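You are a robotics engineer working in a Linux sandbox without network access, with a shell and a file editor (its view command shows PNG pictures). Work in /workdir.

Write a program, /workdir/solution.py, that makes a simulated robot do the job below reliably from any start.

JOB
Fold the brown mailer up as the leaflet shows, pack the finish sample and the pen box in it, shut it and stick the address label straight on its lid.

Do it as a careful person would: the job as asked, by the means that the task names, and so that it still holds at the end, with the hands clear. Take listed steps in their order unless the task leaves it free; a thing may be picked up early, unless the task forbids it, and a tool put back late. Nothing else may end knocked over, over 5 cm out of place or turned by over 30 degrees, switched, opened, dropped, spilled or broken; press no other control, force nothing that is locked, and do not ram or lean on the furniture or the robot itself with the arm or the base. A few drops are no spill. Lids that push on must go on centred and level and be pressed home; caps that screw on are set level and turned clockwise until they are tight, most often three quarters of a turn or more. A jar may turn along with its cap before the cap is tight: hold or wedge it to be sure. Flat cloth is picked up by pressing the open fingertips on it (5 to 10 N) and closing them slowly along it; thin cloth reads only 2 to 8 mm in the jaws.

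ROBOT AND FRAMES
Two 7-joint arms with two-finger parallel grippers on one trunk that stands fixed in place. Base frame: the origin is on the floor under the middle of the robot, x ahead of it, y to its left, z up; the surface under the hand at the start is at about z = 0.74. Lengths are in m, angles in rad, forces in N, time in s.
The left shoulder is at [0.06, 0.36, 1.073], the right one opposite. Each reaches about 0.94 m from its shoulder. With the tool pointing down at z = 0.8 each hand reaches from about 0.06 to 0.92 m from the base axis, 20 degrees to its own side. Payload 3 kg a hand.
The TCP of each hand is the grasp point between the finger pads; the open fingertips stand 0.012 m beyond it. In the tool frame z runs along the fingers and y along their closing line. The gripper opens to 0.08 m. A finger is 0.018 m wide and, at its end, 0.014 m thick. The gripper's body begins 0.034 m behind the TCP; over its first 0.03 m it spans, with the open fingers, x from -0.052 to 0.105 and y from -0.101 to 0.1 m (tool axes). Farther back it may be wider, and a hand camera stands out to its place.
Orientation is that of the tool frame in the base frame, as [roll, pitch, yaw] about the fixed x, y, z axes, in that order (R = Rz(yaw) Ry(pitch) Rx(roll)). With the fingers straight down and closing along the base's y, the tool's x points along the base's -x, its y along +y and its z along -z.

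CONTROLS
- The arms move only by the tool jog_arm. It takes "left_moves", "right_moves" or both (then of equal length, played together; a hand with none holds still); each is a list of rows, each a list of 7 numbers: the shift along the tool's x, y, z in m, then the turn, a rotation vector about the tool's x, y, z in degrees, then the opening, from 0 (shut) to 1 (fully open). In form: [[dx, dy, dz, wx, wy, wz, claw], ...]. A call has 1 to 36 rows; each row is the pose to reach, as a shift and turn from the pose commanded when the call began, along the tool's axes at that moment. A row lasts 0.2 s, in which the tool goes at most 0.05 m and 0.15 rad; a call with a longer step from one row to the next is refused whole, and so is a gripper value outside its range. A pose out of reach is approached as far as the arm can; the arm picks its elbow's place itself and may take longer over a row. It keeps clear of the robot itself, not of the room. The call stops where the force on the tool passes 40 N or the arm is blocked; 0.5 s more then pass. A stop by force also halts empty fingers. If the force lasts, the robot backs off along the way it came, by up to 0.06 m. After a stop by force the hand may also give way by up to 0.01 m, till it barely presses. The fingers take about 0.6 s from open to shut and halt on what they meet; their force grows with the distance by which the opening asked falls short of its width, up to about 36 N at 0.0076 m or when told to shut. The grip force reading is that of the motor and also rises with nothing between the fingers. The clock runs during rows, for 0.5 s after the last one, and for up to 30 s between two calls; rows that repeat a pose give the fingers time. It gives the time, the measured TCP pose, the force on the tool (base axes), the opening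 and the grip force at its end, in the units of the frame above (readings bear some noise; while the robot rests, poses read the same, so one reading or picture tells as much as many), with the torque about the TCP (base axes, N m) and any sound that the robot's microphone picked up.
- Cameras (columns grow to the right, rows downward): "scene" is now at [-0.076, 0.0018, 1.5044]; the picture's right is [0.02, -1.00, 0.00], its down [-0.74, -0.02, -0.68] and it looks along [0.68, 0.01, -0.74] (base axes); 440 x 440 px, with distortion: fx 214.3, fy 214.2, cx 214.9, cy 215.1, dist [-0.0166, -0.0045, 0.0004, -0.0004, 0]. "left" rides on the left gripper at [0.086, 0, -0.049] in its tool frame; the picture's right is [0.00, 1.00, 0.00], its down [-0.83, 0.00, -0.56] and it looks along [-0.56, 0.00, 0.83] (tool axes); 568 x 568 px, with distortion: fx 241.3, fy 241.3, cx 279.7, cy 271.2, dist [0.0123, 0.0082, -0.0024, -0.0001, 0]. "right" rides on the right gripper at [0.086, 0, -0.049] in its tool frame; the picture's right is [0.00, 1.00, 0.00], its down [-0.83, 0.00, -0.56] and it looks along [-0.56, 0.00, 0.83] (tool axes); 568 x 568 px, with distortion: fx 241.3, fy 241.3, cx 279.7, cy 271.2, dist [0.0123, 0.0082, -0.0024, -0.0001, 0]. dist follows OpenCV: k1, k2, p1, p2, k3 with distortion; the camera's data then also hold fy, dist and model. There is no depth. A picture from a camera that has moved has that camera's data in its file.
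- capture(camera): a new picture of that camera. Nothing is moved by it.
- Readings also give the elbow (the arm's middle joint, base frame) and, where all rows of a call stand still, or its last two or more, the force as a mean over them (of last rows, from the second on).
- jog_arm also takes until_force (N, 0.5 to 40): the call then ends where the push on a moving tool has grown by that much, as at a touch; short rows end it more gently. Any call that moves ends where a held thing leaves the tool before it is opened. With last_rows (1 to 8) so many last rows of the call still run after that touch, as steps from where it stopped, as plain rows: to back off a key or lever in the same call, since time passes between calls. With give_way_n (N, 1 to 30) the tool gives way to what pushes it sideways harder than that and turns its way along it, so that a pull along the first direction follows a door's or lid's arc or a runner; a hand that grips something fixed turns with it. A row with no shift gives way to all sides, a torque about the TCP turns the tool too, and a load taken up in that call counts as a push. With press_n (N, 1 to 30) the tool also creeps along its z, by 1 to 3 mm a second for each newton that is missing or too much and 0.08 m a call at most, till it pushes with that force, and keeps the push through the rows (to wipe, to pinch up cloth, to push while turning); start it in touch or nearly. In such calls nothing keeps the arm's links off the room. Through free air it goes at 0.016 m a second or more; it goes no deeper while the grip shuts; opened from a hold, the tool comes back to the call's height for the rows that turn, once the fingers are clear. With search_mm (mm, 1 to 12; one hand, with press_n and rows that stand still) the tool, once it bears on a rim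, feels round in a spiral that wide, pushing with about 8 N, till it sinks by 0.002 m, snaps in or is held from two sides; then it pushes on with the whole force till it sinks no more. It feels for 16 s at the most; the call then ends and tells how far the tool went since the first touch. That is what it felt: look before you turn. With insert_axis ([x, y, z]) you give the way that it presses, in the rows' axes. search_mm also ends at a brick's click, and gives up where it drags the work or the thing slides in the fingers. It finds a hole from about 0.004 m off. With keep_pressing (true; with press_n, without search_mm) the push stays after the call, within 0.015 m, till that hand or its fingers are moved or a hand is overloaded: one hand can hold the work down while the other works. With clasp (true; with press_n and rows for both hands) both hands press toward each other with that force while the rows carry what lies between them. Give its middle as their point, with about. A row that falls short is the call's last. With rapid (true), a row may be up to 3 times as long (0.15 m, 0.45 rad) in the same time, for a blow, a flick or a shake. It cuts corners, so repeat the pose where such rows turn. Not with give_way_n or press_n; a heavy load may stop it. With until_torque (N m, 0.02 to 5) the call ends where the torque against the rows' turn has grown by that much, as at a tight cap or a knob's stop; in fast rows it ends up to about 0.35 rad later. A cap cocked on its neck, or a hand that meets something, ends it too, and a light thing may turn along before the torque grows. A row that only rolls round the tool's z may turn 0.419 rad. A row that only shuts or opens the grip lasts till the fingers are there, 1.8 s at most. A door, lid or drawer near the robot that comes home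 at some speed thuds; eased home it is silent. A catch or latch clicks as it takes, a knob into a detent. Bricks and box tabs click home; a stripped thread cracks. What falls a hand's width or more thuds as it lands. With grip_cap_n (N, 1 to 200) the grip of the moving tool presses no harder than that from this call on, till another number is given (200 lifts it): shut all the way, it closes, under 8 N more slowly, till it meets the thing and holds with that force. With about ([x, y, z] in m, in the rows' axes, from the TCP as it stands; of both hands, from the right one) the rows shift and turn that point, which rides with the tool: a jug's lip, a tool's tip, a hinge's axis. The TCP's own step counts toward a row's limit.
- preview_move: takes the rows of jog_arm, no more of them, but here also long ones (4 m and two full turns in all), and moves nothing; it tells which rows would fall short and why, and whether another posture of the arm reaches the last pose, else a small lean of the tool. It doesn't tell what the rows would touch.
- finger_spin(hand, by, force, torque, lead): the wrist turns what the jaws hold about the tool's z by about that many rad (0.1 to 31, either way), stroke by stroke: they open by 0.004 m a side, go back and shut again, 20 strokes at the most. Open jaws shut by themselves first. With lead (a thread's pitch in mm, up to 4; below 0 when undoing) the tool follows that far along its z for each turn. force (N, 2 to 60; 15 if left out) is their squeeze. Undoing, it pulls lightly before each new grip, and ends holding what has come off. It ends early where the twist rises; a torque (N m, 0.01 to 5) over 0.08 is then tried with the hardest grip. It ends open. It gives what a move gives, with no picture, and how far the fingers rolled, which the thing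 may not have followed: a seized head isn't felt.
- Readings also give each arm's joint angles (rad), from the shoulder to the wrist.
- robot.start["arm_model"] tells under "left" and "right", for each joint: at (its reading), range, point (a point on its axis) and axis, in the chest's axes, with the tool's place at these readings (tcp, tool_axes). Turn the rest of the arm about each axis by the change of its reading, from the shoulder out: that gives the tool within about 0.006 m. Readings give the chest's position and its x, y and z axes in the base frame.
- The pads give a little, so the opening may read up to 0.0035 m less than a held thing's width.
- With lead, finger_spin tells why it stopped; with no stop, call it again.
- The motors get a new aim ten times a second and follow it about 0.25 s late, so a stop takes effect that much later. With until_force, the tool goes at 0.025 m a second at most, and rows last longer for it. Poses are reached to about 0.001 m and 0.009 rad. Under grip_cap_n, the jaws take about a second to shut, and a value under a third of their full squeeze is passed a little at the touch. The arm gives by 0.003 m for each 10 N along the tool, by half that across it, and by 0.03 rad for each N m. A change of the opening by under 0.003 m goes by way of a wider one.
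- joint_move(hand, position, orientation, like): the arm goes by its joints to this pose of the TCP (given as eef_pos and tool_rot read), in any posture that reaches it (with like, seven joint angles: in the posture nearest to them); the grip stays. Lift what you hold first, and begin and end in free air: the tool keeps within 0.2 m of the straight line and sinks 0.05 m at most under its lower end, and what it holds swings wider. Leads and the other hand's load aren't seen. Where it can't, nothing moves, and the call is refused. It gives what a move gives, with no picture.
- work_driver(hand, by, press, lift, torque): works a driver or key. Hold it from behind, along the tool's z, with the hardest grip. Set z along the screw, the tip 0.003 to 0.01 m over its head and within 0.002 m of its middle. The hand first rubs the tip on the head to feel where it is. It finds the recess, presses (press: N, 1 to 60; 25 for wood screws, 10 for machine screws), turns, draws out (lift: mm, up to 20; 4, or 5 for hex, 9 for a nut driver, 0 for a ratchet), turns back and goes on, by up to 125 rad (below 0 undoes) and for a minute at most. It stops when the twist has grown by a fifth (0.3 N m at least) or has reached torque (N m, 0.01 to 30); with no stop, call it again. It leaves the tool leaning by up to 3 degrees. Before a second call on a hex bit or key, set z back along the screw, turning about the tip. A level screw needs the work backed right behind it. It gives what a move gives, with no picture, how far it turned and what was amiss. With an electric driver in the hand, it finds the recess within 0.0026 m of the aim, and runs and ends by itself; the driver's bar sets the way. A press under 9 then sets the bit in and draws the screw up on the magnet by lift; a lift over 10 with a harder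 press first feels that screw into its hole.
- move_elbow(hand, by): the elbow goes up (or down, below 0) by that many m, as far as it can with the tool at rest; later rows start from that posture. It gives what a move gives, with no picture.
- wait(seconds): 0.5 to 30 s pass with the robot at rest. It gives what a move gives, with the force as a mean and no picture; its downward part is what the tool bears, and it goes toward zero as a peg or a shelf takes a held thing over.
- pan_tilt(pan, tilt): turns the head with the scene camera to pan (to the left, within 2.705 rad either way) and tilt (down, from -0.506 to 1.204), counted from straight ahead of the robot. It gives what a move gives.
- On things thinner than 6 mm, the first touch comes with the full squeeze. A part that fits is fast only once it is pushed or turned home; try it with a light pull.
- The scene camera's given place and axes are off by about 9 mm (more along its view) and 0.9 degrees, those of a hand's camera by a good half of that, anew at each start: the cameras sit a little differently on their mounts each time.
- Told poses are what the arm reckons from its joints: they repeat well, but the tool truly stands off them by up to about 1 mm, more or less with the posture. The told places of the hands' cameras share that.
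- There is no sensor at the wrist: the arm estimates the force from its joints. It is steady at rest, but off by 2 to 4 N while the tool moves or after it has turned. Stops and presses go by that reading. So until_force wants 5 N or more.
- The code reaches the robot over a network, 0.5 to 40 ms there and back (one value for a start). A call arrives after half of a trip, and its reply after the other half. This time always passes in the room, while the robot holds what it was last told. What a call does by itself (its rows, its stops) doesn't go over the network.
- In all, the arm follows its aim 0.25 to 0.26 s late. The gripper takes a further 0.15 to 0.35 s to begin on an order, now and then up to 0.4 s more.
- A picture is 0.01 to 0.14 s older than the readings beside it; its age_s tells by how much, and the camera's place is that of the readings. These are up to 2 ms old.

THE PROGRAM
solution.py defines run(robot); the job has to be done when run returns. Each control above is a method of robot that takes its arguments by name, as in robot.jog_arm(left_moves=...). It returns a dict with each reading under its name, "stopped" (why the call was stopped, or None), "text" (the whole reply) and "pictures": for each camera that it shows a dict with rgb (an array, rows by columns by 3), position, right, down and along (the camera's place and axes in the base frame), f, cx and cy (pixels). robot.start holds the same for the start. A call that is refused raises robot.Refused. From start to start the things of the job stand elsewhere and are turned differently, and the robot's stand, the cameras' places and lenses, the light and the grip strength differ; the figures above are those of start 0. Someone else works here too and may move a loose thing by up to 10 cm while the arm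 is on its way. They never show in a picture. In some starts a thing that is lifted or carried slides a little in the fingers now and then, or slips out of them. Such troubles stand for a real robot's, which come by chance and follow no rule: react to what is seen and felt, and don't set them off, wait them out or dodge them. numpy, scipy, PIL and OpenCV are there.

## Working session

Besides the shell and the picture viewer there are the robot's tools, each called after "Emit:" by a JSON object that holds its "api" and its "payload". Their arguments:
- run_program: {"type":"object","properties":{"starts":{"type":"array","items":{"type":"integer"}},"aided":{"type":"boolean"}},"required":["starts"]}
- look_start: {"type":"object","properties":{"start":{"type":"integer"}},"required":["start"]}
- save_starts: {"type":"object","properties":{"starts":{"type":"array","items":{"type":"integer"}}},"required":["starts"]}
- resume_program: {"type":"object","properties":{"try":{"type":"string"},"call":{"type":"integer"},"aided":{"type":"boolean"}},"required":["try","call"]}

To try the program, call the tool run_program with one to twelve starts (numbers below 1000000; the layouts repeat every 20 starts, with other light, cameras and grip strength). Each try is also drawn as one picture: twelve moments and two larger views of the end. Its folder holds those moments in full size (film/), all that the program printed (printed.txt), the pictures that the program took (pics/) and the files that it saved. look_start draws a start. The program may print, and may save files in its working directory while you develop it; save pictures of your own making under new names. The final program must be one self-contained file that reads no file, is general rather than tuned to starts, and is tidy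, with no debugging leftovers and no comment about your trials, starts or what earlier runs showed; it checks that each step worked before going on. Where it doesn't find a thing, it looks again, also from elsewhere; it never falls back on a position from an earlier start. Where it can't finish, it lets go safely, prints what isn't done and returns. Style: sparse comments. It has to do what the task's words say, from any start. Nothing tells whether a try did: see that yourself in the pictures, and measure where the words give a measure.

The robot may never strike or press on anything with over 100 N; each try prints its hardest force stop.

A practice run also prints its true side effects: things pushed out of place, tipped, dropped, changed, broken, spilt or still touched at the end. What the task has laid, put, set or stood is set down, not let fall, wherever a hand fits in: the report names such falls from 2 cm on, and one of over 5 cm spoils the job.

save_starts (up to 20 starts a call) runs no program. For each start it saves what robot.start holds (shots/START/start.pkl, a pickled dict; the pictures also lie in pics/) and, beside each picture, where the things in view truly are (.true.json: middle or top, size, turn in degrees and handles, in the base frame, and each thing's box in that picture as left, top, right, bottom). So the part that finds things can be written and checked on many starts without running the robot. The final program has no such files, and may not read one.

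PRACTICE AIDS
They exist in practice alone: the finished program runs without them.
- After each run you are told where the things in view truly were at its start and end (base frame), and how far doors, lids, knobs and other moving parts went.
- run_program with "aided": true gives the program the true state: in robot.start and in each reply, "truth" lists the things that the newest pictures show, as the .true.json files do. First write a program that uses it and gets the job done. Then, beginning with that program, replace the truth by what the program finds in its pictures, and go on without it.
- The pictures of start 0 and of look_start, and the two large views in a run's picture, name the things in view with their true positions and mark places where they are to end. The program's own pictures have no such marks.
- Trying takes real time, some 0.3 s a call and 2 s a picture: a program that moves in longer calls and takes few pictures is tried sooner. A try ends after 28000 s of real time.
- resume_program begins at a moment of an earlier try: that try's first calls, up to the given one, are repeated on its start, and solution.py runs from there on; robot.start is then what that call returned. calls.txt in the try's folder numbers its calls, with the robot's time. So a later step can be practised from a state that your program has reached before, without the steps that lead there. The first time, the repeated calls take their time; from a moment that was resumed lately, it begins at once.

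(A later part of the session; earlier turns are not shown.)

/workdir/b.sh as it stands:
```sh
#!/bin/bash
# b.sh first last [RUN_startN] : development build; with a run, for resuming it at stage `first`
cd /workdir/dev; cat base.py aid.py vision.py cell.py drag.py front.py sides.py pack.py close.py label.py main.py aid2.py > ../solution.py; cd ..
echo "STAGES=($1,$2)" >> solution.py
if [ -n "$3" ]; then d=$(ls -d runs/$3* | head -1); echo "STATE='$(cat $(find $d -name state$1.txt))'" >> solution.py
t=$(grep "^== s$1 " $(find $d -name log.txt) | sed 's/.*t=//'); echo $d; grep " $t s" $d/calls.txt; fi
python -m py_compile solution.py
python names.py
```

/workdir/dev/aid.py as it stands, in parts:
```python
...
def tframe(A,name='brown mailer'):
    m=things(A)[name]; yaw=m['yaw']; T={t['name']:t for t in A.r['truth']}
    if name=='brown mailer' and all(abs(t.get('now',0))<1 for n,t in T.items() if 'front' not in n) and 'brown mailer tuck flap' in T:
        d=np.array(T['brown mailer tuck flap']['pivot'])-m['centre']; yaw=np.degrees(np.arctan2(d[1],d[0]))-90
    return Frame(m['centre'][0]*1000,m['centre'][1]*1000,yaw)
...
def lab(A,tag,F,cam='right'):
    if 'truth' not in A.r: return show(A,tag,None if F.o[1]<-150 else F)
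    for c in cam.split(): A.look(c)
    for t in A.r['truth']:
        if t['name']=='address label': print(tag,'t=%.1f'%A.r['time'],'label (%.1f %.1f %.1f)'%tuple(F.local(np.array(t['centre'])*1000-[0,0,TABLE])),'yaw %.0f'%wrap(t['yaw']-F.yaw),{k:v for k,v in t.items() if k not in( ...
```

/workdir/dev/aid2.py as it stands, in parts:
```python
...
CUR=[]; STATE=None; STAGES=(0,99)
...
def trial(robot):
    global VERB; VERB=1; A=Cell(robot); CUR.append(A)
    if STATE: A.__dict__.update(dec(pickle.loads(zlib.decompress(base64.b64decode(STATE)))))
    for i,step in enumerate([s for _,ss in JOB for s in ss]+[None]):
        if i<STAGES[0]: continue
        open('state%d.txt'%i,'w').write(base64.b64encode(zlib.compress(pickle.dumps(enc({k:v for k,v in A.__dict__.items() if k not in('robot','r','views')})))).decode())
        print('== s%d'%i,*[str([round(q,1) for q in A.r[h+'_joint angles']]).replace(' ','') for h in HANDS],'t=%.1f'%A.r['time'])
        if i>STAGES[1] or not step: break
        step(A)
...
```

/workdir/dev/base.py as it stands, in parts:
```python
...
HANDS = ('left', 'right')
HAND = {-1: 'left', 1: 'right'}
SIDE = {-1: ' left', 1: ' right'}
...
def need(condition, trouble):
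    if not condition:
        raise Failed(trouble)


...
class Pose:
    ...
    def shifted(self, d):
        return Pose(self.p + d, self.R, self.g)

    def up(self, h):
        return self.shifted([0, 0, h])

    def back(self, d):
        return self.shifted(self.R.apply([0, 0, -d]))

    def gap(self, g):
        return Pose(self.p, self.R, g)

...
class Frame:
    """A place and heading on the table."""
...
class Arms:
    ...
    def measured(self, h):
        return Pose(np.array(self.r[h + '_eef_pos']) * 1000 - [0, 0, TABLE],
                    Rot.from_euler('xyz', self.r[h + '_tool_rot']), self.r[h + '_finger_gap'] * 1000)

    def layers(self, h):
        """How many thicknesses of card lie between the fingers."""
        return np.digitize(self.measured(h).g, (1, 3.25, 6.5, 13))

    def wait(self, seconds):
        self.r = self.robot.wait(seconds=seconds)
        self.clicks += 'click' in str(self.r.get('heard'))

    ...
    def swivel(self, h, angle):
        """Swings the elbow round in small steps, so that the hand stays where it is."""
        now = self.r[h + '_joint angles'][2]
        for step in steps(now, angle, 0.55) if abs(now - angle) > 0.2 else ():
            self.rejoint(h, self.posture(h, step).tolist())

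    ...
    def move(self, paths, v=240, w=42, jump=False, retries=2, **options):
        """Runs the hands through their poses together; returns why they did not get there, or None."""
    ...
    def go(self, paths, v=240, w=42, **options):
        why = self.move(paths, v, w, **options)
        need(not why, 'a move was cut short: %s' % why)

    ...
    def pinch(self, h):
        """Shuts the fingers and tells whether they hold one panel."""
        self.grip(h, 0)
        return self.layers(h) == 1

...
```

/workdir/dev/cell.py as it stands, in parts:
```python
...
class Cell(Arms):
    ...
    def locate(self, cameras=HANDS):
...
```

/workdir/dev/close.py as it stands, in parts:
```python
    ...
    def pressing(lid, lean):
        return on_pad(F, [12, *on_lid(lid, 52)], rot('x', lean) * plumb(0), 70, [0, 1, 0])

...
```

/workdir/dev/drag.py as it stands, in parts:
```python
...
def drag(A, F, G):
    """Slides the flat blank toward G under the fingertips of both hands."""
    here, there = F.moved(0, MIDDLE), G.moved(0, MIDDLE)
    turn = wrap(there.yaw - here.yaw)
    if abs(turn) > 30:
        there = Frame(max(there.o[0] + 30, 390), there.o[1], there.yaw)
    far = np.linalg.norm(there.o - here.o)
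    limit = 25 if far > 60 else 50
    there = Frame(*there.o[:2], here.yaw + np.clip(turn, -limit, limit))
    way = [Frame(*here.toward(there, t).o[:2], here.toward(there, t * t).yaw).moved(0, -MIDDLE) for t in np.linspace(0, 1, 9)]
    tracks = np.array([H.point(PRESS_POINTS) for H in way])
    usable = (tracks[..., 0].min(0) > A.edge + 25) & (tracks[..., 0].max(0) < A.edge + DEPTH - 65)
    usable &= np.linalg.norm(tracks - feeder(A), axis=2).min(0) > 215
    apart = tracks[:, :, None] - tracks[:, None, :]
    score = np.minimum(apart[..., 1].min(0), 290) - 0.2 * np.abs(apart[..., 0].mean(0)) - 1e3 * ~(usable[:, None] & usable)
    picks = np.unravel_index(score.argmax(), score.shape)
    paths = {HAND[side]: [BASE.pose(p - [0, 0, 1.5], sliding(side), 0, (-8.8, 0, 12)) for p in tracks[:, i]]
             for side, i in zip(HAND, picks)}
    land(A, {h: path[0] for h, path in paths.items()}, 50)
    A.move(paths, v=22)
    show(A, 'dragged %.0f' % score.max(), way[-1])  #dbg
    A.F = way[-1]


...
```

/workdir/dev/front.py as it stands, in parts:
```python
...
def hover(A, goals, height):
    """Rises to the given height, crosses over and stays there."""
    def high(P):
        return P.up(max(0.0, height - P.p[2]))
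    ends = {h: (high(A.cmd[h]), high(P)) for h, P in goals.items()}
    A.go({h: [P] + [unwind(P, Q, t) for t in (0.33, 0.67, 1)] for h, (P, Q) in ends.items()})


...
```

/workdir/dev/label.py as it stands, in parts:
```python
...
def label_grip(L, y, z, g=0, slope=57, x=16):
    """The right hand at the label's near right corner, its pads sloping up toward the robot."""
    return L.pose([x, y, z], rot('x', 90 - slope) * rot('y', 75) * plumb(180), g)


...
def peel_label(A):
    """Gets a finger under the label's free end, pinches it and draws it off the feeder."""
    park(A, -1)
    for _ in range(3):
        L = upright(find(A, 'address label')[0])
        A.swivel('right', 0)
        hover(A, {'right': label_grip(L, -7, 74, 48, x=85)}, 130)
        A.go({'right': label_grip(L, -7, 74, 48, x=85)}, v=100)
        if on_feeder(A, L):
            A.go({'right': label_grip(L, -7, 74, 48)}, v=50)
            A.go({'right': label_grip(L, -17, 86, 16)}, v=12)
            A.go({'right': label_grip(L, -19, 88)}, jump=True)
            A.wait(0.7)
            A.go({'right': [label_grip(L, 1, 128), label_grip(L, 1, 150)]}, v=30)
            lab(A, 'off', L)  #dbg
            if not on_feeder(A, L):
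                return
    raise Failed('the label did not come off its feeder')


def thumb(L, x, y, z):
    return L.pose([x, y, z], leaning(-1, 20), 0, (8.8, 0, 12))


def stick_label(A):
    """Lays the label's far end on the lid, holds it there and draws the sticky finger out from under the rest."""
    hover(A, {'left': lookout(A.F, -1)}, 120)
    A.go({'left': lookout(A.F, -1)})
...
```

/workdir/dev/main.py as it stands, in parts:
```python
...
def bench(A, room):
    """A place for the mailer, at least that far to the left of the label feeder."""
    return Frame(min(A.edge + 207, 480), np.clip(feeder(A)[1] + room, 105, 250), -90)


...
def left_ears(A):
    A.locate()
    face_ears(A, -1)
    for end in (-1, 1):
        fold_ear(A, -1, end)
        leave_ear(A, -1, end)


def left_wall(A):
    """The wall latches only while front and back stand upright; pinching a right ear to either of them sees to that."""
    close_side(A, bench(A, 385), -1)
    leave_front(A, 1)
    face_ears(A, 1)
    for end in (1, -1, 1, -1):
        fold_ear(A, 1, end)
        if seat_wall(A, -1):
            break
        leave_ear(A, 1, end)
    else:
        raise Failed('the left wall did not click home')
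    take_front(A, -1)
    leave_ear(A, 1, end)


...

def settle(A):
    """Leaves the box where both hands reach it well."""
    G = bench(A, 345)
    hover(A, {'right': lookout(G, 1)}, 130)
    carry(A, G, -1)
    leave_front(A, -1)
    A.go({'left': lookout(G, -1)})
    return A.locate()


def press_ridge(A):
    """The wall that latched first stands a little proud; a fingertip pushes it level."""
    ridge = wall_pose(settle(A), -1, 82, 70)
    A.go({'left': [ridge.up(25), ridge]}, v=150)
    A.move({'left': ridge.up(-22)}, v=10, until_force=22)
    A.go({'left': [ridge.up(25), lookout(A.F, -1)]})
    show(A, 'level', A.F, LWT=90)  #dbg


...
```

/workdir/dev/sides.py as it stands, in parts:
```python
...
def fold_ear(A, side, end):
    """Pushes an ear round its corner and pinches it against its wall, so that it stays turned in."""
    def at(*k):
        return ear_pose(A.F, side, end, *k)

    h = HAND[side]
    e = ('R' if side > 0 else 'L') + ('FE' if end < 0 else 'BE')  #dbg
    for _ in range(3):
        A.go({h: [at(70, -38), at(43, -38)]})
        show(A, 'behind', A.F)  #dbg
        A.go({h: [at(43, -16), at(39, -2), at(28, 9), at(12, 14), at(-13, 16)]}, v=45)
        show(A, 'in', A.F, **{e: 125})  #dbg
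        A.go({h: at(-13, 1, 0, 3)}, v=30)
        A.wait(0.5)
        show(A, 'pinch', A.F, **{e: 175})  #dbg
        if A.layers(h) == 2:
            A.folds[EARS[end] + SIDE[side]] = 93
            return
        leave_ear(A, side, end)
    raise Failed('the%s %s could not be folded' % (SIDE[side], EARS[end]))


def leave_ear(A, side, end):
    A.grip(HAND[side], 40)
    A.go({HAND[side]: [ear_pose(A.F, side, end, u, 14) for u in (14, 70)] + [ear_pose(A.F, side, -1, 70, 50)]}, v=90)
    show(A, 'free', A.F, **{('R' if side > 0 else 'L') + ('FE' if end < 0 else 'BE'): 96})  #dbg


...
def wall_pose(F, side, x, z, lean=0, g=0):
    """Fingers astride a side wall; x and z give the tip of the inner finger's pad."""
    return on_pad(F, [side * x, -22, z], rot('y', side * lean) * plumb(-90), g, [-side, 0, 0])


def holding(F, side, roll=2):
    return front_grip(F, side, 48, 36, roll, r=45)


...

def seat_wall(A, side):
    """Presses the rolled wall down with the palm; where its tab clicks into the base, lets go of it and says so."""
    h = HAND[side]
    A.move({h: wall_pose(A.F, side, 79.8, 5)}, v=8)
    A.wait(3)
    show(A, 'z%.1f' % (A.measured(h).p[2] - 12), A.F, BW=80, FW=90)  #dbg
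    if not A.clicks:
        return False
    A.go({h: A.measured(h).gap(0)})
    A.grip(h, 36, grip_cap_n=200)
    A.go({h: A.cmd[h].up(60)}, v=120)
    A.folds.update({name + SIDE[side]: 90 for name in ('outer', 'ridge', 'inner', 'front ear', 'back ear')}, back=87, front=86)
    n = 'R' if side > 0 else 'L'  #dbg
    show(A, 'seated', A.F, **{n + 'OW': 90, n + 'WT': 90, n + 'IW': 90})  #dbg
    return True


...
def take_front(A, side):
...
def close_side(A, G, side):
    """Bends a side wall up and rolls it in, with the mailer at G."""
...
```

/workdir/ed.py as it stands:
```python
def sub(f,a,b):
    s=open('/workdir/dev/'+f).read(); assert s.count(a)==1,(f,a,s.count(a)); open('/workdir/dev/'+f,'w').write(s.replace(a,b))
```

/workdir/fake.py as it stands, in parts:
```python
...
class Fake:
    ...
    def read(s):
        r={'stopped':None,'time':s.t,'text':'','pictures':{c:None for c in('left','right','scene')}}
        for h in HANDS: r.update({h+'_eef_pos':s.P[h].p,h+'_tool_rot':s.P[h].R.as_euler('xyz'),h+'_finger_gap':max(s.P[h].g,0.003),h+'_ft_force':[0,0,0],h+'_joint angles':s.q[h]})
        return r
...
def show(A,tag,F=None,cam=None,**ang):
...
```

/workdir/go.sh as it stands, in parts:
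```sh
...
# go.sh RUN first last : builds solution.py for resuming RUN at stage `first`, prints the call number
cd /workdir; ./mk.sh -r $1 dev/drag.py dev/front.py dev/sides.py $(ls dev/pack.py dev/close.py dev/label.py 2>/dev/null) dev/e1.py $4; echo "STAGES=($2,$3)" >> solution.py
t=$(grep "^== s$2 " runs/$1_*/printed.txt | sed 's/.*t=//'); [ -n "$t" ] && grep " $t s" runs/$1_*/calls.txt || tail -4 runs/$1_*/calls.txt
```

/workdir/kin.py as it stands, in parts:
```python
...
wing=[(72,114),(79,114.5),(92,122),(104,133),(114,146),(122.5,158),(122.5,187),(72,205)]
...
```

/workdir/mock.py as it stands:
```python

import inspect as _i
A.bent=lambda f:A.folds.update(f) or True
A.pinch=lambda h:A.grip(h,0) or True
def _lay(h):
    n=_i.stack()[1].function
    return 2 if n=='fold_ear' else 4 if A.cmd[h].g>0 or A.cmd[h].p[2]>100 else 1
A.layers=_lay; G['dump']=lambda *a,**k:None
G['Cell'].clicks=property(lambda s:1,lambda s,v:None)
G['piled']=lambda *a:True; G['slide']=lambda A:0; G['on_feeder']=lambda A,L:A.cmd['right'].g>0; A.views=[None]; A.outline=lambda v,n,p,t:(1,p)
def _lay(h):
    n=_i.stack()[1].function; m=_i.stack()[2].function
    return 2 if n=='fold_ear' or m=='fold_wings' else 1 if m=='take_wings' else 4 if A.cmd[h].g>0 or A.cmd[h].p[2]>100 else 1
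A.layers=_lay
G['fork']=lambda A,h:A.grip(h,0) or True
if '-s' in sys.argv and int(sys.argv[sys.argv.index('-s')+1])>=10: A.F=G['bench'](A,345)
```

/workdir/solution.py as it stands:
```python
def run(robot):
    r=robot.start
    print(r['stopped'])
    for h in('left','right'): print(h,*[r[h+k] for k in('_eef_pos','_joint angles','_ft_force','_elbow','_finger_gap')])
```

Emit:
{"api": "resume_program", "payload": {"try": "084_start23", "call": 68}}

```text
start 23: the program ran to its end; ended at 117 s after 0 calls; force stops 1, the hardest at 40 N; side effects: parcel front is still touched; parcel flap is still touched; picture: runs/086_start23/film.png
truly, at the start (base frame, m): brown mailer middle [0.578, 0.047, 0.741], turned 73.0 degrees; finish sample middle [0.655, 0.292, 0.748], turned -96.0 degrees; brown mailer inside top [0.574, 0.048, 0.743], turned 73.0 degrees; pen box middle [0.418, 0.286, 0.748], turned -141.0 degrees; address label middle [0.437, -0.31, 0.815], turned -84.0 degrees; brown mailer right back ear middle [0.532, 0.168, 0.741], turned to 0.0 degrees (shut 90.0, open 0.0); brown mailer right lid wing middle [0.451, 0.183, 0.741], turned to 0.0 degrees (shut 90.0, open 0.0); brown mailer right inner wall middle [0.63, 0.217, 0.741], turned to -0.0 degrees (shut 90.0, open 0.0); brown mailer right wall top middle [0.62, 0.187, 0.741], turned to -0.0 degrees (shut 90.0, open 0.0); brown mailer right outer wall middle [0.611, 0.155, 0.741], turned to -0.0 degrees (shut 90.0, open 0.0); brown mailer left front ear middle [0.624, -0.074, 0.741], turned to -0.0 degrees (shut 90.0, open 0.0); brown mailer lid middle [0.424, 0.094, 0.741], turned to -0.0 degrees (shut 90.0, open 0.0); brown mailer back wall middle [0.5, 0.071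, 0.741], turned to -0.0 degrees (shut 90.0, open 0.0); brown mailer left inner wall middle [0.526, -0.123, 0.741], turned to -0.0 degrees (shut 90.0, open 0.0); brown mailer left wall top middle [0.536, -0.093, 0.741], turned to -0.0 degrees (shut 90.0, open 0.0); brown mailer left outer wall middle [0.545, -0.061, 0.741], turned to -0.0 degrees (shut 90.0, open 0.0)
truly, at the end (base frame, m): brown mailer middle [0.453, 0.035, 0.741], turned 3.0 degrees; finish sample middle [0.59, 0.45, 0.748], turned -180.0 degrees; brown mailer inside top [0.453, 0.039, 0.743], turned 3.0 degrees; pen box middle [0.611, 0.45, 0.765], turned -90.0 degrees; address label middle [0.437, -0.31, 0.815], turned -84.0 degrees; brown mailer tuck flap middle [0.442, 0.27, 0.741], turned to -0.0 degrees (shut 90.0, open 0.0); brown mailer right front ear middle [0.559, -0.04, 0.742], turned to 0.1 degrees (shut 90.0, open 0.0); brown mailer front wall middle [0.457, -0.046, 0.741], turned to -0.0 degrees (shut 90.0, open 0.0); brown mailer lid middle [0.446, 0.195, 0.742], turned to -0.0 degrees (shut 90.0, open 0.0); brown mailer left lid wing middle [0.352, 0.191, 0.742], turned to 0.2 degrees (shut 90.0, open 0.0); brown mailer right outer wall middle [0.566, 0.04, 0.742], turned to 0.0 degrees (shut 90.0, open 0.0); brown mailer right wall top middle [0.599, 0.041, 0.742], turned to -0.3 degrees (shut 90.0, open 0.0); brown mailer right inner wall middle [0.631, 0.043, 0.742], turned to 0.4 degrees (shut 90.0, open 0.0); brown mailer left front ear middle [0.355, -0.05, 0.742], turned to 0.2 degrees (shut 90.0, open 0.0); brown mailer right lid wing middle [0.539, 0.199, 0.742], turned to 0.1 degrees (shut 90.0, open 0.0); brown mailer back wall middle [0.45, 0.116, 0.742], turned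 to 0.0 degrees (shut 90.0, open 0.0)
truly, parts that move: brown mailer right back ear turns from 90 (shut) to 0 (open) degrees: 0 at the start, 0 to 0 on the way, 0 at the end; brown mailer right lid wing turns from 90 (shut) to 0 (open) degrees: 0 at the start, 0 to 0.1 on the way, 0.1 at the end; brown mailer right inner wall turns from 90 (shut) to 0 (open) degrees: -0 at the start, -0 to 0.4 on the way, 0.4 at the end; brown mailer right wall top turns from 90 (shut) to 0 (open) degrees: -0 at the start, -0.4 to -0 on the way, -0.3 at the end; brown mailer right outer wall turns from 90 (shut) to 0 (open) degrees: -0 at the start, -0 to 0.1 on the way, 0 at the end; brown mailer left front ear turns from 90 (shut) to 0 (open) degrees: -0 at the start, -0.1 to 0.2 on the way, 0.2 at the end; brown mailer lid turns from 90 (shut) to 0 (open) degrees: -0 at the start, -0 to -0 on the way, -0 at the end; brown mailer back wall turns from 90 (shut) to 0 (open) degrees: -0 at the start, -0 to -0 on the way, 0 at the end
stopped in row 7 (left hand): the force on the tool passed its limit at 40 N (the readings are from after the stop); the commanded pose is now the measured one
left [0.3966, 0.2646, 0.7571] [-0.063, 0.326, 0.276, 2.709, 0.042, 0.318, 0.428] [0.2, 0.8, -0.6] [0.2381, 0.3489, 1.3469] 0.0139
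right [0.5103, -0.054, 0.7569] [0.346, 0.623, 0.213, 2.089, 0.054, 0.595, 0.744] [0.6, 0.2, 1.7] [0.289, -0.259, 1.2831] 0.0
```

```bash
cd /workdir; ./b.sh 0 99; python fake.py 295 500 -350 -80 -s 3 17 -p | grep -v "^label" | cut -c1-130
```

```text
s3 under n=61 r.fin+/table=-1@52
s3 end n=1 r.tip+/FW=-10@0 r.fin+/FW=-2@0
s4 tipped n=8 r.tip+/FW=-8@7 r.fin+/FW=-1@7
s4 in n=8 r.tip+/FW=-8@0 r.fin+/FW=-1@0
s4 shut n=4 r.tip+/FW=-7@0 r.fin+/FW=-5@0
s4 flap n=5 r.fin+/FW=5@4
s4 relaxed n=3 r.tip-/FW=-3@2
s4 b153 n=9 l.fin+/TF=-5@8
s4 b84 n=10 l.fin-/TF=1@9
s5 taken n=65 r.tip-/FW=-7@62 r.fin-/FW=-4@62
s6 pinch n=4 l.tip+/FW=-3@3 l.fin+/FW=5@3 l.fin+/LFE=5@3
s6 in n=12 l.cam/LLW=-13@6 l.cam/L=-5@10 l.stalk/LLW=-2@11
s6 pinch n=4 l.tip-/BW=-10@3 l.fin-/BW=-3@3 l.fin-/LBE=-3@3
s6 free n=14 l.cam/LLW=-8@2 l.stalk/LLW=0@2 l.cam/L=2@1
s7 under n=7 r.tip+/FW=-2@1
s7 down n=5 r.tip+/FW=-2@1
s7 up n=6 l.tip+/LIW=-5@5
s7 over n=8 l.body/LIW=-39@7 l.fin+/LIW=-15@3 l.tip+/LIW=-12@1
s7 off n=7 l.tip-/LIW=-3@6
s7 rolled n=20 l.body/LIW=-37@12 l.fin+/LIW=-9@11 l.tip+/LIW=-6@8
s7 shut n=10 l.body/LIW=-10@0 l.tip-/LFE=-5@9 l.tip+/LFE=-5@1
s7 pinch n=13 l.body/LIW=-21@12 l.tip-/LFE=-5@12 l.fin-/LFE=3@5
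s7 behind n=34 l.body/LIW=-21@0 l.tip-/LFE=-5@0 l.fin-/LFE=3@0
s7 in n=12 l.body/LIW=-21@0 r.cam/RLW=-14@7 r.cam/L=-12@11
s7 pinch n=4 l.body/LIW=-21@0 r.tip+/BW=-8@3 r.cam/RLW=-8@0
s7 z5.0 n=8 l.body/LIW=-29@7 r.tip+/BW=-8@0 r.tip+/RBE=-8@0
s7 seated n=5 r.tip+/BW=-8@0 r.tip+/RBE=-8@0 l.body/LFE=-7@0
s7 taken n=35 r.tip+/BW=-8@0 r.tip+/RBE=-8@0 r.fin+/BW=-1@0
s7 free n=14 r.cam/RLW=-14@3 r.stalk/RLW=-7@2 r.cam/L=-3@1
s8 behind n=3 l.fin+/LIW=4@0 l.fin+/LWT=4@0
s8 in n=12 l.fin+/LIW=4@0 l.fin+/LWT=4@0
s8 pinch n=4 r.tip-/FW=-3@3 l.fin+/LIW=4@0 l.fin+/LWT=4@0
s8 free n=9 l.fin+/LIW=4@0 l.fin+/LWT=4@0
s8 carried n=3 l.fin+/LIW=4@2 l.fin+/LWT=4@2
s8 beside n=15 l.fin+/LIW=4@0 l.fin+/LWT=4@0
s8 under n=7 l.tip-/FW=-2@1
s8 down n=5 l.tip-/FW=-2@1 l.fin+/LIW=4@4 l.fin+/LWT=4@4
s8 up n=6 r.tip-/RIW=-5@5 l.fin+/LIW=4@0 l.fin+/LWT=4@0
s8 over n=8 r.body/RIW=-39@7 r.fin-/RIW=-15@3 r.tip-/RIW=-12@1
s8 off n=7 r.tip+/RIW=-3@6 l.fin+/LIW=4@0 l.fin+/LWT=4@0
s8 rolled n=20 r.body/RIW=-37@12 r.fin-/RIW=-9@11 r.tip-/RIW=-6@8
s8 shut n=10 r.body/RIW=-10@0 r.tip+/RFE=-5@9 r.tip-/RFE=-5@1
s8 pinch n=13 r.body/RIW=-21@12 r.tip+/RFE=-5@12 r.fin+/RFE=3@6
s8 z5.0 n=8 r.body/RIW=-29@7 r.body/RFE=-7@7 r.tip-/ROW=-6@7
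s8 seated n=5 r.body/RFE=-7@0 r.tip+/RFE=-5@0 r.sbox/RBE=1@0
s9 carried n=11 l.fin+/LIW=4@10 l.fin+/LWT=4@10
s9 level n=36 l.tip-/LFE=-7@28 l.tip-/LIW=-7@28 l.tip-/LWT=-6@25
s10 packed n=17 l.body/RWT=3@8 l.body/LWT=3@8 l.body/ROW=4@8
s11 wings n=51 l.fin+/LLW=4@50 r.fin-/RLW=4@50
s11 spun n=20 r.fin-/RLW=4@0
s11 back n=12 l.fin+/LLW=2@11 r.fin-/RLW=4@0
s11 spun n=20 l.tip+/LLW=-3@0 l.fin+/LLW=2@0
s11 back n=12 l.tip+/LLW=-3@0 l.fin+/LLW=2@0 r.fin-/RLW=2@11
s12 pinch n=7 l.tip-/L=-9@2 r.tip+/L=-9@2 l.fin-/L=-2@2
s12 free n=9 r.tip+/L=-4@4 r.fin+/L=0@2 l.fin-/LLW=4@0
s13 tilted n=4 l.fin-/LLW=2@3 l.fin-/L=2@3
s13 f50 n=39 l.fin-/LLW=2@0 l.fin-/L=2@0
s13 roof n=6 r.tip-/L=-11@3 r.fin-/L=-0@5 l.fin-/LLW=2@0
s13 free n=9 r.tip-/L=-8@0 l.tip-/L=-7@4 l.fin-/L=-1@2
s14 48 n=3 r.fin-/L=1@2
s14 36 n=3 r.fin-/L=4@2
s14 home z50.2 n=10 r.fin-/L=-2@9
s16 pull n=24 l.tip+/L=-12@12 l.tip-/L=-11@12 l.fin+/L=5@12
s16 end n=12 l.tip+/L=-12@0 l.tip-/L=-11@0 l.fin+/L=5@0
s17 dab z50.0 n=45 l.tip+/L=-10@44 l.tip-/L=-10@44
s17 dab z50.0 n=11 l.tip+/L=-10@10 l.tip-/L=-10@10
s17 dab z50.0 n=12 l.tip-/L=-11@11 l.tip+/L=-11@11
s17 dab z50.0 n=11 l.tip-/L=-11@10 l.tip+/L=-11@10
s17 dab z50.0 n=12 l.tip-/L=-10@11 l.tip+/L=-10@11
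s17 dab z50.0 n=11 l.tip-/L=-10@10 l.tip+/L=-10@10
s17 dab z50.0 n=12 l.tip-/L=-9@11 l.tip+/L=-9@11
s17 dab z50.0 n=11 l.tip-/L=-9@10 l.tip+/L=-9@10
s17 dab z50.0 n=12 l.tip-/L=-8@11 l.tip+/L=-8@11
s17 dab z50.0 n=11 l.tip-/L=-8@10 l.tip+/L=-8@10
s17 done n=5 l.tip-/L=-2@0 l.tip+/L=-2@0
total 426
```

```bash
cd /workdir; python - <<'E'
from ed import sub
sub('drag.py',"""    show(A, 'dragged %.0f' % score.max(), way[-1])  #dbg
    A.F = way[-1]
""","""    A.F = way[np.argmin(sum(np.linalg.norm([P.p - A.cmd[h].p for P in path], axis=1) for h, path in paths.items()))]
    show(A, 'dragged %.0f' % score.max(), A.F)  #dbg
""")
sub('base.py',"(1, 3.25, 6.5, 13)","(1, 3.25, 6.5, 20)")
sub('sides.py',"""    h = HAND[side]
    for _ in range(3):
        hover(A, {h: holding(A.F, side).gap(44).back(80)}, 115)
        A.swivel(h, -0.2 * side)
        P = holding(A.locate(), side, 89 - A.folds['front']).gap(44)
        A.go({h: P.back(45)})
        if not A.move({h: P}, v=100) and A.pinch(h):
""","""    \"\"\"Comes in a little ahead of the front wall, so that the palm passes the lid's wing.\"\"\"
    h, ahead = HAND[side], A.F.R.apply([0, -11, 0])
    for _ in range(3):
        hover(A, {h: holding(A.F, side).gap(44).back(80).shifted(ahead)}, 115)
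        A.swivel(h, -0.2 * side)
        P = holding(A.locate(), side, 89 - A.folds['front']).gap(44)
        A.go({h: P.back(45).shifted(ahead)}, v=120)
        if not A.move({h: [P.shifted(ahead), P]}, v=80) and A.pinch(h):
""")
s=open('dev/sides.py').read()
a=s.index('def seat_wall'); b=s.index("    A.go({h: A.measured(h).gap(0)})")
s=s[:a]+'''def press_wall(A, side):
    """Presses the rolled wall down with the palm, and keeps pressing."""
    h = HAND[side]
    if A.cmd[h].p[2] > 22:
        A.move({h: wall_pose(A.F, side, 79.8, 9)}, v=8)
        A.wait(1)
    depth = np.clip((32 - A.r[h + '_ft_force'][2]) / 2.5, 0, max(0, A.cmd[h].p[2] - 14))
    A.move({h: A.cmd[h].up(-depth)}, v=4)
    A.wait(2)
    show(A, 'z%.1f d%.1f' % (A.measured(h).p[2] - 12, depth), A.F, BW=80, FW=90)  #dbg


def leave_wall(A, side):
    h = HAND[side]
    need(A.clicks, 'the%s wall did not click home' % SIDE[side])
'''+s[b:]
s=s.replace("n + 'IW': 90})  #dbg\n    return True\n","n + 'IW': 90})  #dbg\n")
open('dev/sides.py','w').write(s)
s=open('dev/main.py').read()
a=s.index("    for end in (1, -1, 1, -1):"); b=s.index('def settle(')
s=s[:a]+'''    for _ in range(3):
        fold_ear(A, 1, 1)
        press_wall(A, -1)
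        leave_ear(A, 1, 1)
        fold_ear(A, 1, -1)
        press_wall(A, -1)
        if A.clicks:
            break
        leave_ear(A, 1, -1)
    leave_wall(A, -1)
    take_front(A, -1)
    leave_ear(A, 1, -1)


def right_wall(A):
    close_side(A, bench(A, 455), 1)
    for _ in range(3):
        press_wall(A, 1)
        if A.clicks:
            break
    leave_wall(A, 1)


'''+s[b:]
a=s.index("def press_ridge"); b=s.index('JOB = ')
s=s[:a]+s[b:]
s=s.replace('press_ridge','settle').replace("    return A.locate()\n","    A.locate()\n")
open('dev/main.py','w').write(s)
sub('label.py',"""            lab(A, 'off', L)  #dbg
""","""            A.go({'right': label_grip(L, 1, 150, x=75)}, v=100)
            lab(A, 'off', L)  #dbg
""")
sub('aid2.py',"    for i,step in enumerate(","    HOOK(A)\n    for i,step in enumerate(")
sub('aid2.py',"CUR=[];","HOOK=lambda A:0; CUR=[];")
E
./b.sh 0 99; while read i e x y w; do echo "L$i $(python fake.py $e $x $y $w -s 15 17 2>&1| grep -v '^label\|^total' | tr '\n' ';')"; done < lay.txt | grep -v '^L[0-9]* $'; python fake.py 245 568 -471 -55 -s 3 17
./b.sh 2 2 084_start23; cat >> solution.py <<'E'
def HOOK(A): A.F=Frame(440,36,5); A.cmd={h:A.measured(h).gap(0) for h in HANDS}; A.F=tframe(A)
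E
```

```text
s3 under n=61 r.fin+/table=-1@52
s7 behind n=34 r.body/leaflet=10@33
s7 in n=12 r.body/leaflet=17@0
label 1.00 [19.  2.  0.] 0.0
total 430
runs/084_start23
41 72.7 s jog_arm
42 72.7 s capture
```

Emit:
{"api": "resume_program", "payload": {"try": "084_start23", "call": 64, "aided": true}}

```text
start 23: the program ran to its end; ended at 170 s after 37 calls; force stops 1, the hardest at 40 N; side effects: none; picture: runs/087_start23/film.png
truly, at the start (base frame, m): brown mailer middle [0.578, 0.047, 0.741], turned 73.0 degrees; finish sample middle [0.655, 0.292, 0.748], turned -96.0 degrees; brown mailer inside top [0.574, 0.048, 0.743], turned 73.0 degrees; pen box middle [0.418, 0.286, 0.748], turned -141.0 degrees; address label middle [0.437, -0.31, 0.815], turned -84.0 degrees; brown mailer right back ear middle [0.532, 0.168, 0.741], turned to 0.0 degrees (shut 90.0, open 0.0); brown mailer right lid wing middle [0.451, 0.183, 0.741], turned to 0.0 degrees (shut 90.0, open 0.0); brown mailer right inner wall middle [0.63, 0.217, 0.741], turned to -0.0 degrees (shut 90.0, open 0.0); brown mailer right wall top middle [0.62, 0.187, 0.741], turned to -0.0 degrees (shut 90.0, open 0.0); brown mailer right outer wall middle [0.611, 0.155, 0.741], turned to -0.0 degrees (shut 90.0, open 0.0); brown mailer left front ear middle [0.624, -0.074, 0.741], turned to -0.0 degrees (shut 90.0, open 0.0); brown mailer lid middle [0.424, 0.094, 0.741], turned to -0.0 degrees (shut 90.0, open 0.0); brown mailer back wall middle [0.5, 0.071, 0.741], turned to -0.0 degrees (shut 90.0, open 0.0); brown mailer left inner wall middle [0.526, -0.123, 0.741], turned to -0.0 degrees (shut 90.0, open 0.0); brown mailer left wall top middle [0.536, -0.093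, 0.741], turned to -0.0 degrees (shut 90.0, open 0.0); brown mailer left outer wall middle [0.545, -0.061, 0.741], turned to -0.0 degrees (shut 90.0, open 0.0)
truly, at the end (base frame, m): brown mailer middle [0.37, 0.081, 0.742], turned -90.0 degrees; finish sample middle [0.59, 0.45, 0.748], turned -180.0 degrees; brown mailer inside top [0.374, 0.081, 0.743], turned -90.0 degrees; pen box middle [0.611, 0.45, 0.765], turned -90.0 degrees; address label middle [0.437, -0.31, 0.815], turned -84.0 degrees; brown mailer left wall top middle [0.37, 0.227, 0.742], turned to -0.4 degrees (shut 90.0, open 0.0); brown mailer right wall top middle [0.37, -0.065, 0.742], turned to 0.5 degrees (shut 90.0, open 0.0); brown mailer left inner wall middle [0.37, 0.259, 0.742], turned to 0.5 degrees (shut 90.0, open 0.0); brown mailer right inner wall middle [0.37, -0.097, 0.742], turned to 0.3 degrees (shut 90.0, open 0.0); brown mailer left outer wall middle [0.37, 0.194, 0.742], turned to -0.0 degrees (shut 90.0, open 0.0); brown mailer right outer wall middle [0.37, -0.032, 0.742], turned to 0.0 degrees (shut 90.0, open 0.0); brown mailer left back ear middle [0.449, 0.183, 0.742], turned to 0.1 degrees (shut 90.0, open 0.0); brown mailer right back ear middle [0.449, -0.022, 0.742], turned to 0.0 degrees (shut 90.0, open 0.0); brown mailer left front ear middle [0.29, 0.183, 0.742], turned to 0.2 degrees (shut 90.0, open 0.0); brown mailer right front ear middle [0.29, -0.022, 0.742], turned to 0.0 degrees (shut 90.0, open 0.0); brown mailer left lid wing middle [0.53, 0.174, 0.742], turned to 0.0 degrees (shut 90.0, open 0.0)
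truly, parts that move: brown mailer right back ear turns from 90 (shut) to 0 (open) degrees: 0 at the start, 0 to 0 on the way, 0 at the end; brown mailer right lid wing turns from 90 (shut) to 0 (open) degrees: 0 at the start, 0 to 0.1 on the way, 0.1 at the end; brown mailer right inner wall turns from 90 (shut) to 0 (open) degrees: -0 at the start, -0 to 0.4 on the way, 0.3 at the end; brown mailer right wall top turns from 90 (shut) to 0 (open) degrees: -0 at the start, -0.4 to 0.5 on the way, 0.5 at the end; brown mailer right outer wall turns from 90 (shut) to 0 (open) degrees: -0 at the start, -0.1 to 0.1 on the way, 0 at the end; brown mailer left front ear turns from 90 (shut) to 0 (open) degrees: -0 at the start, -0.1 to 0.3 on the way, 0.2 at the end; brown mailer lid turns from 90 (shut) to 0 (open) degrees: -0 at the start, -0 to -0 on the way, -0 at the end; brown mailer back wall turns from 90 (shut) to 0 (open) degrees: -0 at the start, -0 to -0 on the way, 0 at the end
```

```bash
cd /workdir; ./lg 087_start23 2
```

```text
== s2 [-0.1,-0.1,0.4,2.7,0.2,0.7,0.4] [0.3,0.1,0.3,2.5,0.2,0.7,0.7] t=110.7
loc#1 t=113 0.96 d(-0.6 -1.2 -0.2) err(-0.6 -1.2 -0.4)
STOP 120.8 stopped in row 15 (right hand): the force on the tool passed its limit at 40 N (the readin [] []
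dragged 283 t=121 M(20 4 1) 3/0  l(-2 0 -1|0.0) r(1 -1 1|13.9)
loc#2 t=124 0.97 d(19.5 2.9 2.7) err(-0.5 -1.4 -0.2)
dragged 287 t=140 M(18 8 2) 5/0  l(-7 0 13|0.0)e(-1 1 5/0) r(5 2 12|0.0)e(1 3 4/1)
loc#3 t=143 0.91 d(18.0 5.9 5.2) err(1.0 -1.2 0.1)
dragged 268 t=155 M(6 7 2) 4/0  l(-6 -5 14|0.0)e(-1 1 5/0) r(0 5 12|0.0)e(-1 3 4/1)
loc#4 t=158 0.92 d(6.9 6.1 3.8) err(0.8 -1.0 -0.2)
dragged 288 t=167 M(-1 5 2) 0/0  l(2 4 12|0.0)e(0 3 5/1) r(3 6 13|0.0)e(0 4 4/1)
loc#5 t=170 0.92 d(0.4 3.9 -0.0) err(1.4 -0.2 -0.0)
== s3 [-0.0,-0.1,0.4,2.8,0.3,0.7,0.4] [0.3,0.1,0.4,2.5,0.2,0.7,0.8] t=170.0
```

```bash
cd /workdir; grep -A1 "passed its limit" runs/0[0-7]*/{log,printed}.txt 2>/dev/null | grep -v "^--" | cut -c1-190 | sed 's/the force on the tool passed its limit//; s/runs.//' | tail -24
```

```text
017_start4/printed.txt-SHORT left 22.7 ['row 3 (row 3: joint 6, 7 at its end (1 is at the shoulder); short by 0.009 m and 0.017 rad)']
018_start4/printed.txt:STOP 11.8 stopped in row 6 (left hand):  at 40 N (the rea
018_start4/printed.txt-90 t=12 M(1 6 1) 2/0 FW=9 l(4 1 1|80.1) r(-6 -3 1|80.1)
020_start14/printed.txt:STOP 21.8 stopped in row 4 (right hand):  at 40 N (the re
020_start14/printed.txt-0.5 [y-0.6 z1.4 f-5,8 a0.6] [y0.9 z8.4 f0,2 a0.5] | [y0.2 z1.3 f-1,2 a0.5] [y0.0 z8.2 f-0,1 a0.5] | [y0.7 z1.1 f-3,7 a0.5] [y2.2 z7.2 f-3,1 a1.7] |
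020_start14/printed.txt:STOP 38.0 stopped in row 4 (right hand):  at 40 N (the re
020_start14/printed.txt:STOP 45.3 stopped in row 4 (right hand):  at 40 N (the re
020_start14/printed.txt-2.5 [y-0.0 z1.5 f0,2 a1.3] [y3.2 z7.7 f0,2 a1.3] | [y2.3 z1.3 f-5,10 a1.3] [y3.7 z8.1 f-0,1 a1.3] | [y3.0 z1.5 f-1,3 a1.3] [y3.7 z7.5 f-1,3 a1.3] |
020_start14/printed.txt:STOP 56.3 stopped in row 5 (right hand):  at 40 N (the re
020_start14/printed.txt-4 [y2.4 z1.3 f-8,11 a1.3] [y3.6 z7.5 f-1,2 a1.0] | [y3.1 z1.4 f-6,10 a1.0] [y3.8 z7.2 f-1,2 a1.0] | [y1.1 z1.2 f0,1 a1.0] [y6.6 z7.6 f-0,2 a1.0] |
020_start4/printed.txt:STOP 56.8 stopped in row 1 (left hand):  at 40 N (the rea
020_start4/printed.txt-4 [y-1.6 z-0.9 f-19,8 a1.2] [y4.2 z8.3 f-4,2 a1.3] | [y-1.7 z-0.8 f-18,6 a1.3] [y4.6 z8.0 f-4,1 a1.3] | [y-1.8 z-0.8 f-19,8 a1.3] [y5.0 z5.8 f-4,2 a1.3] |
025_start16/printed.txt:STOP 25.8 stopped in row 8 (left hand):  at 40 N (the readings []
025_start16/printed.txt-FAILED a move was cut short: stopped in row 8 (left hand): the forc
045_start16/printed.txt:STOP 133.2 stopped in row 8 (left hand):  at 40 N (the readings [] []
045_start16/printed.txt-FAILED a move was cut short: stopped in row 8 (left hand): the force on the t
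046_start16/printed.txt:STOP 235.9 stopped in row 2 (right hand):  at 92 N (the reading [] []
046_start16/printed.txt-FAILED a move was cut short: stopped in row 2 (right hand): the force on the 
047_start16/printed.txt:STOP 69.3 stopped in row 11 (right hand):  at 41 N (the readin [] []
047_start16/printed.txt-FAILED a move was cut short: stopped in row 11 (right hand): the force on the
056_start16/printed.txt:STOP 278.9 stopped in row 20 (right hand):  at 49 N (the readin [] []
056_start16/printed.txt-FAILED a move was cut short: stopped in row 20 (right hand): the force on the
061_start16/printed.txt:STOP 240.3 stopped in row 3 (left hand):  at 47 N (the readings [] []
061_start16/printed.txt-FAILED a move was cut short: stopped in row 3 (left hand): the force on the t
```

```bash
cd /workdir; python - <<'E'
from ed import sub
sub('drag.py',"A.move(paths, v=22)","A.move(paths, v=18)")
E
./b.sh 0 99; grep -n "truth\|FRESH" solution.py | cut -c1-110 | head -20
```

```text
206:    KNOWN.update({t['name']:t for t in A.r.get('truth',[])}); return KNOWN
208:    m=things(A)[name]; yaw=m['yaw']; T={t['name']:t for t in A.r['truth']}
216:    T={t['name']:t for t in A.r.get('truth',[])}
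264:    if 'truth' not in A.r: return show(A,tag,None if F.o[1]<-150 else F)
266:    for t in A.r['truth']:
1570:    return {t['name'][13:]:t['now'] for t in A.r.get('truth',[]) if 'now' in t}
1574:    if DUMP: ND[0]+=1; pickle.dump(dict(kind=kind,t=A.r['time'],views=[(v.picture,v.mount,v.grey_,v.hands
1575:FRESH={}
1578:    t=FRESH.get(name); dump(A,name,[view],I=I and ft(I))
1582:    for t in A.r.get('truth',[]):
1597:        FRESH.clear(); w=super().move(*a,**k); watch(s); return w
1599:        v=super().see(c); FRESH.update({t['name']:t for t in s.r.get('truth',[])}); return v
1602:        o='loc#%d t=%.0f %.2f d(%.1f %.1f %.1f)'%(ND[0],s.r['time'],r[0],*F.local(G.o)[:2],G.yaw-F.yaw); 
1605:            t=FRESH.get('brown mailer '+TN[n],{}).get('now')
```

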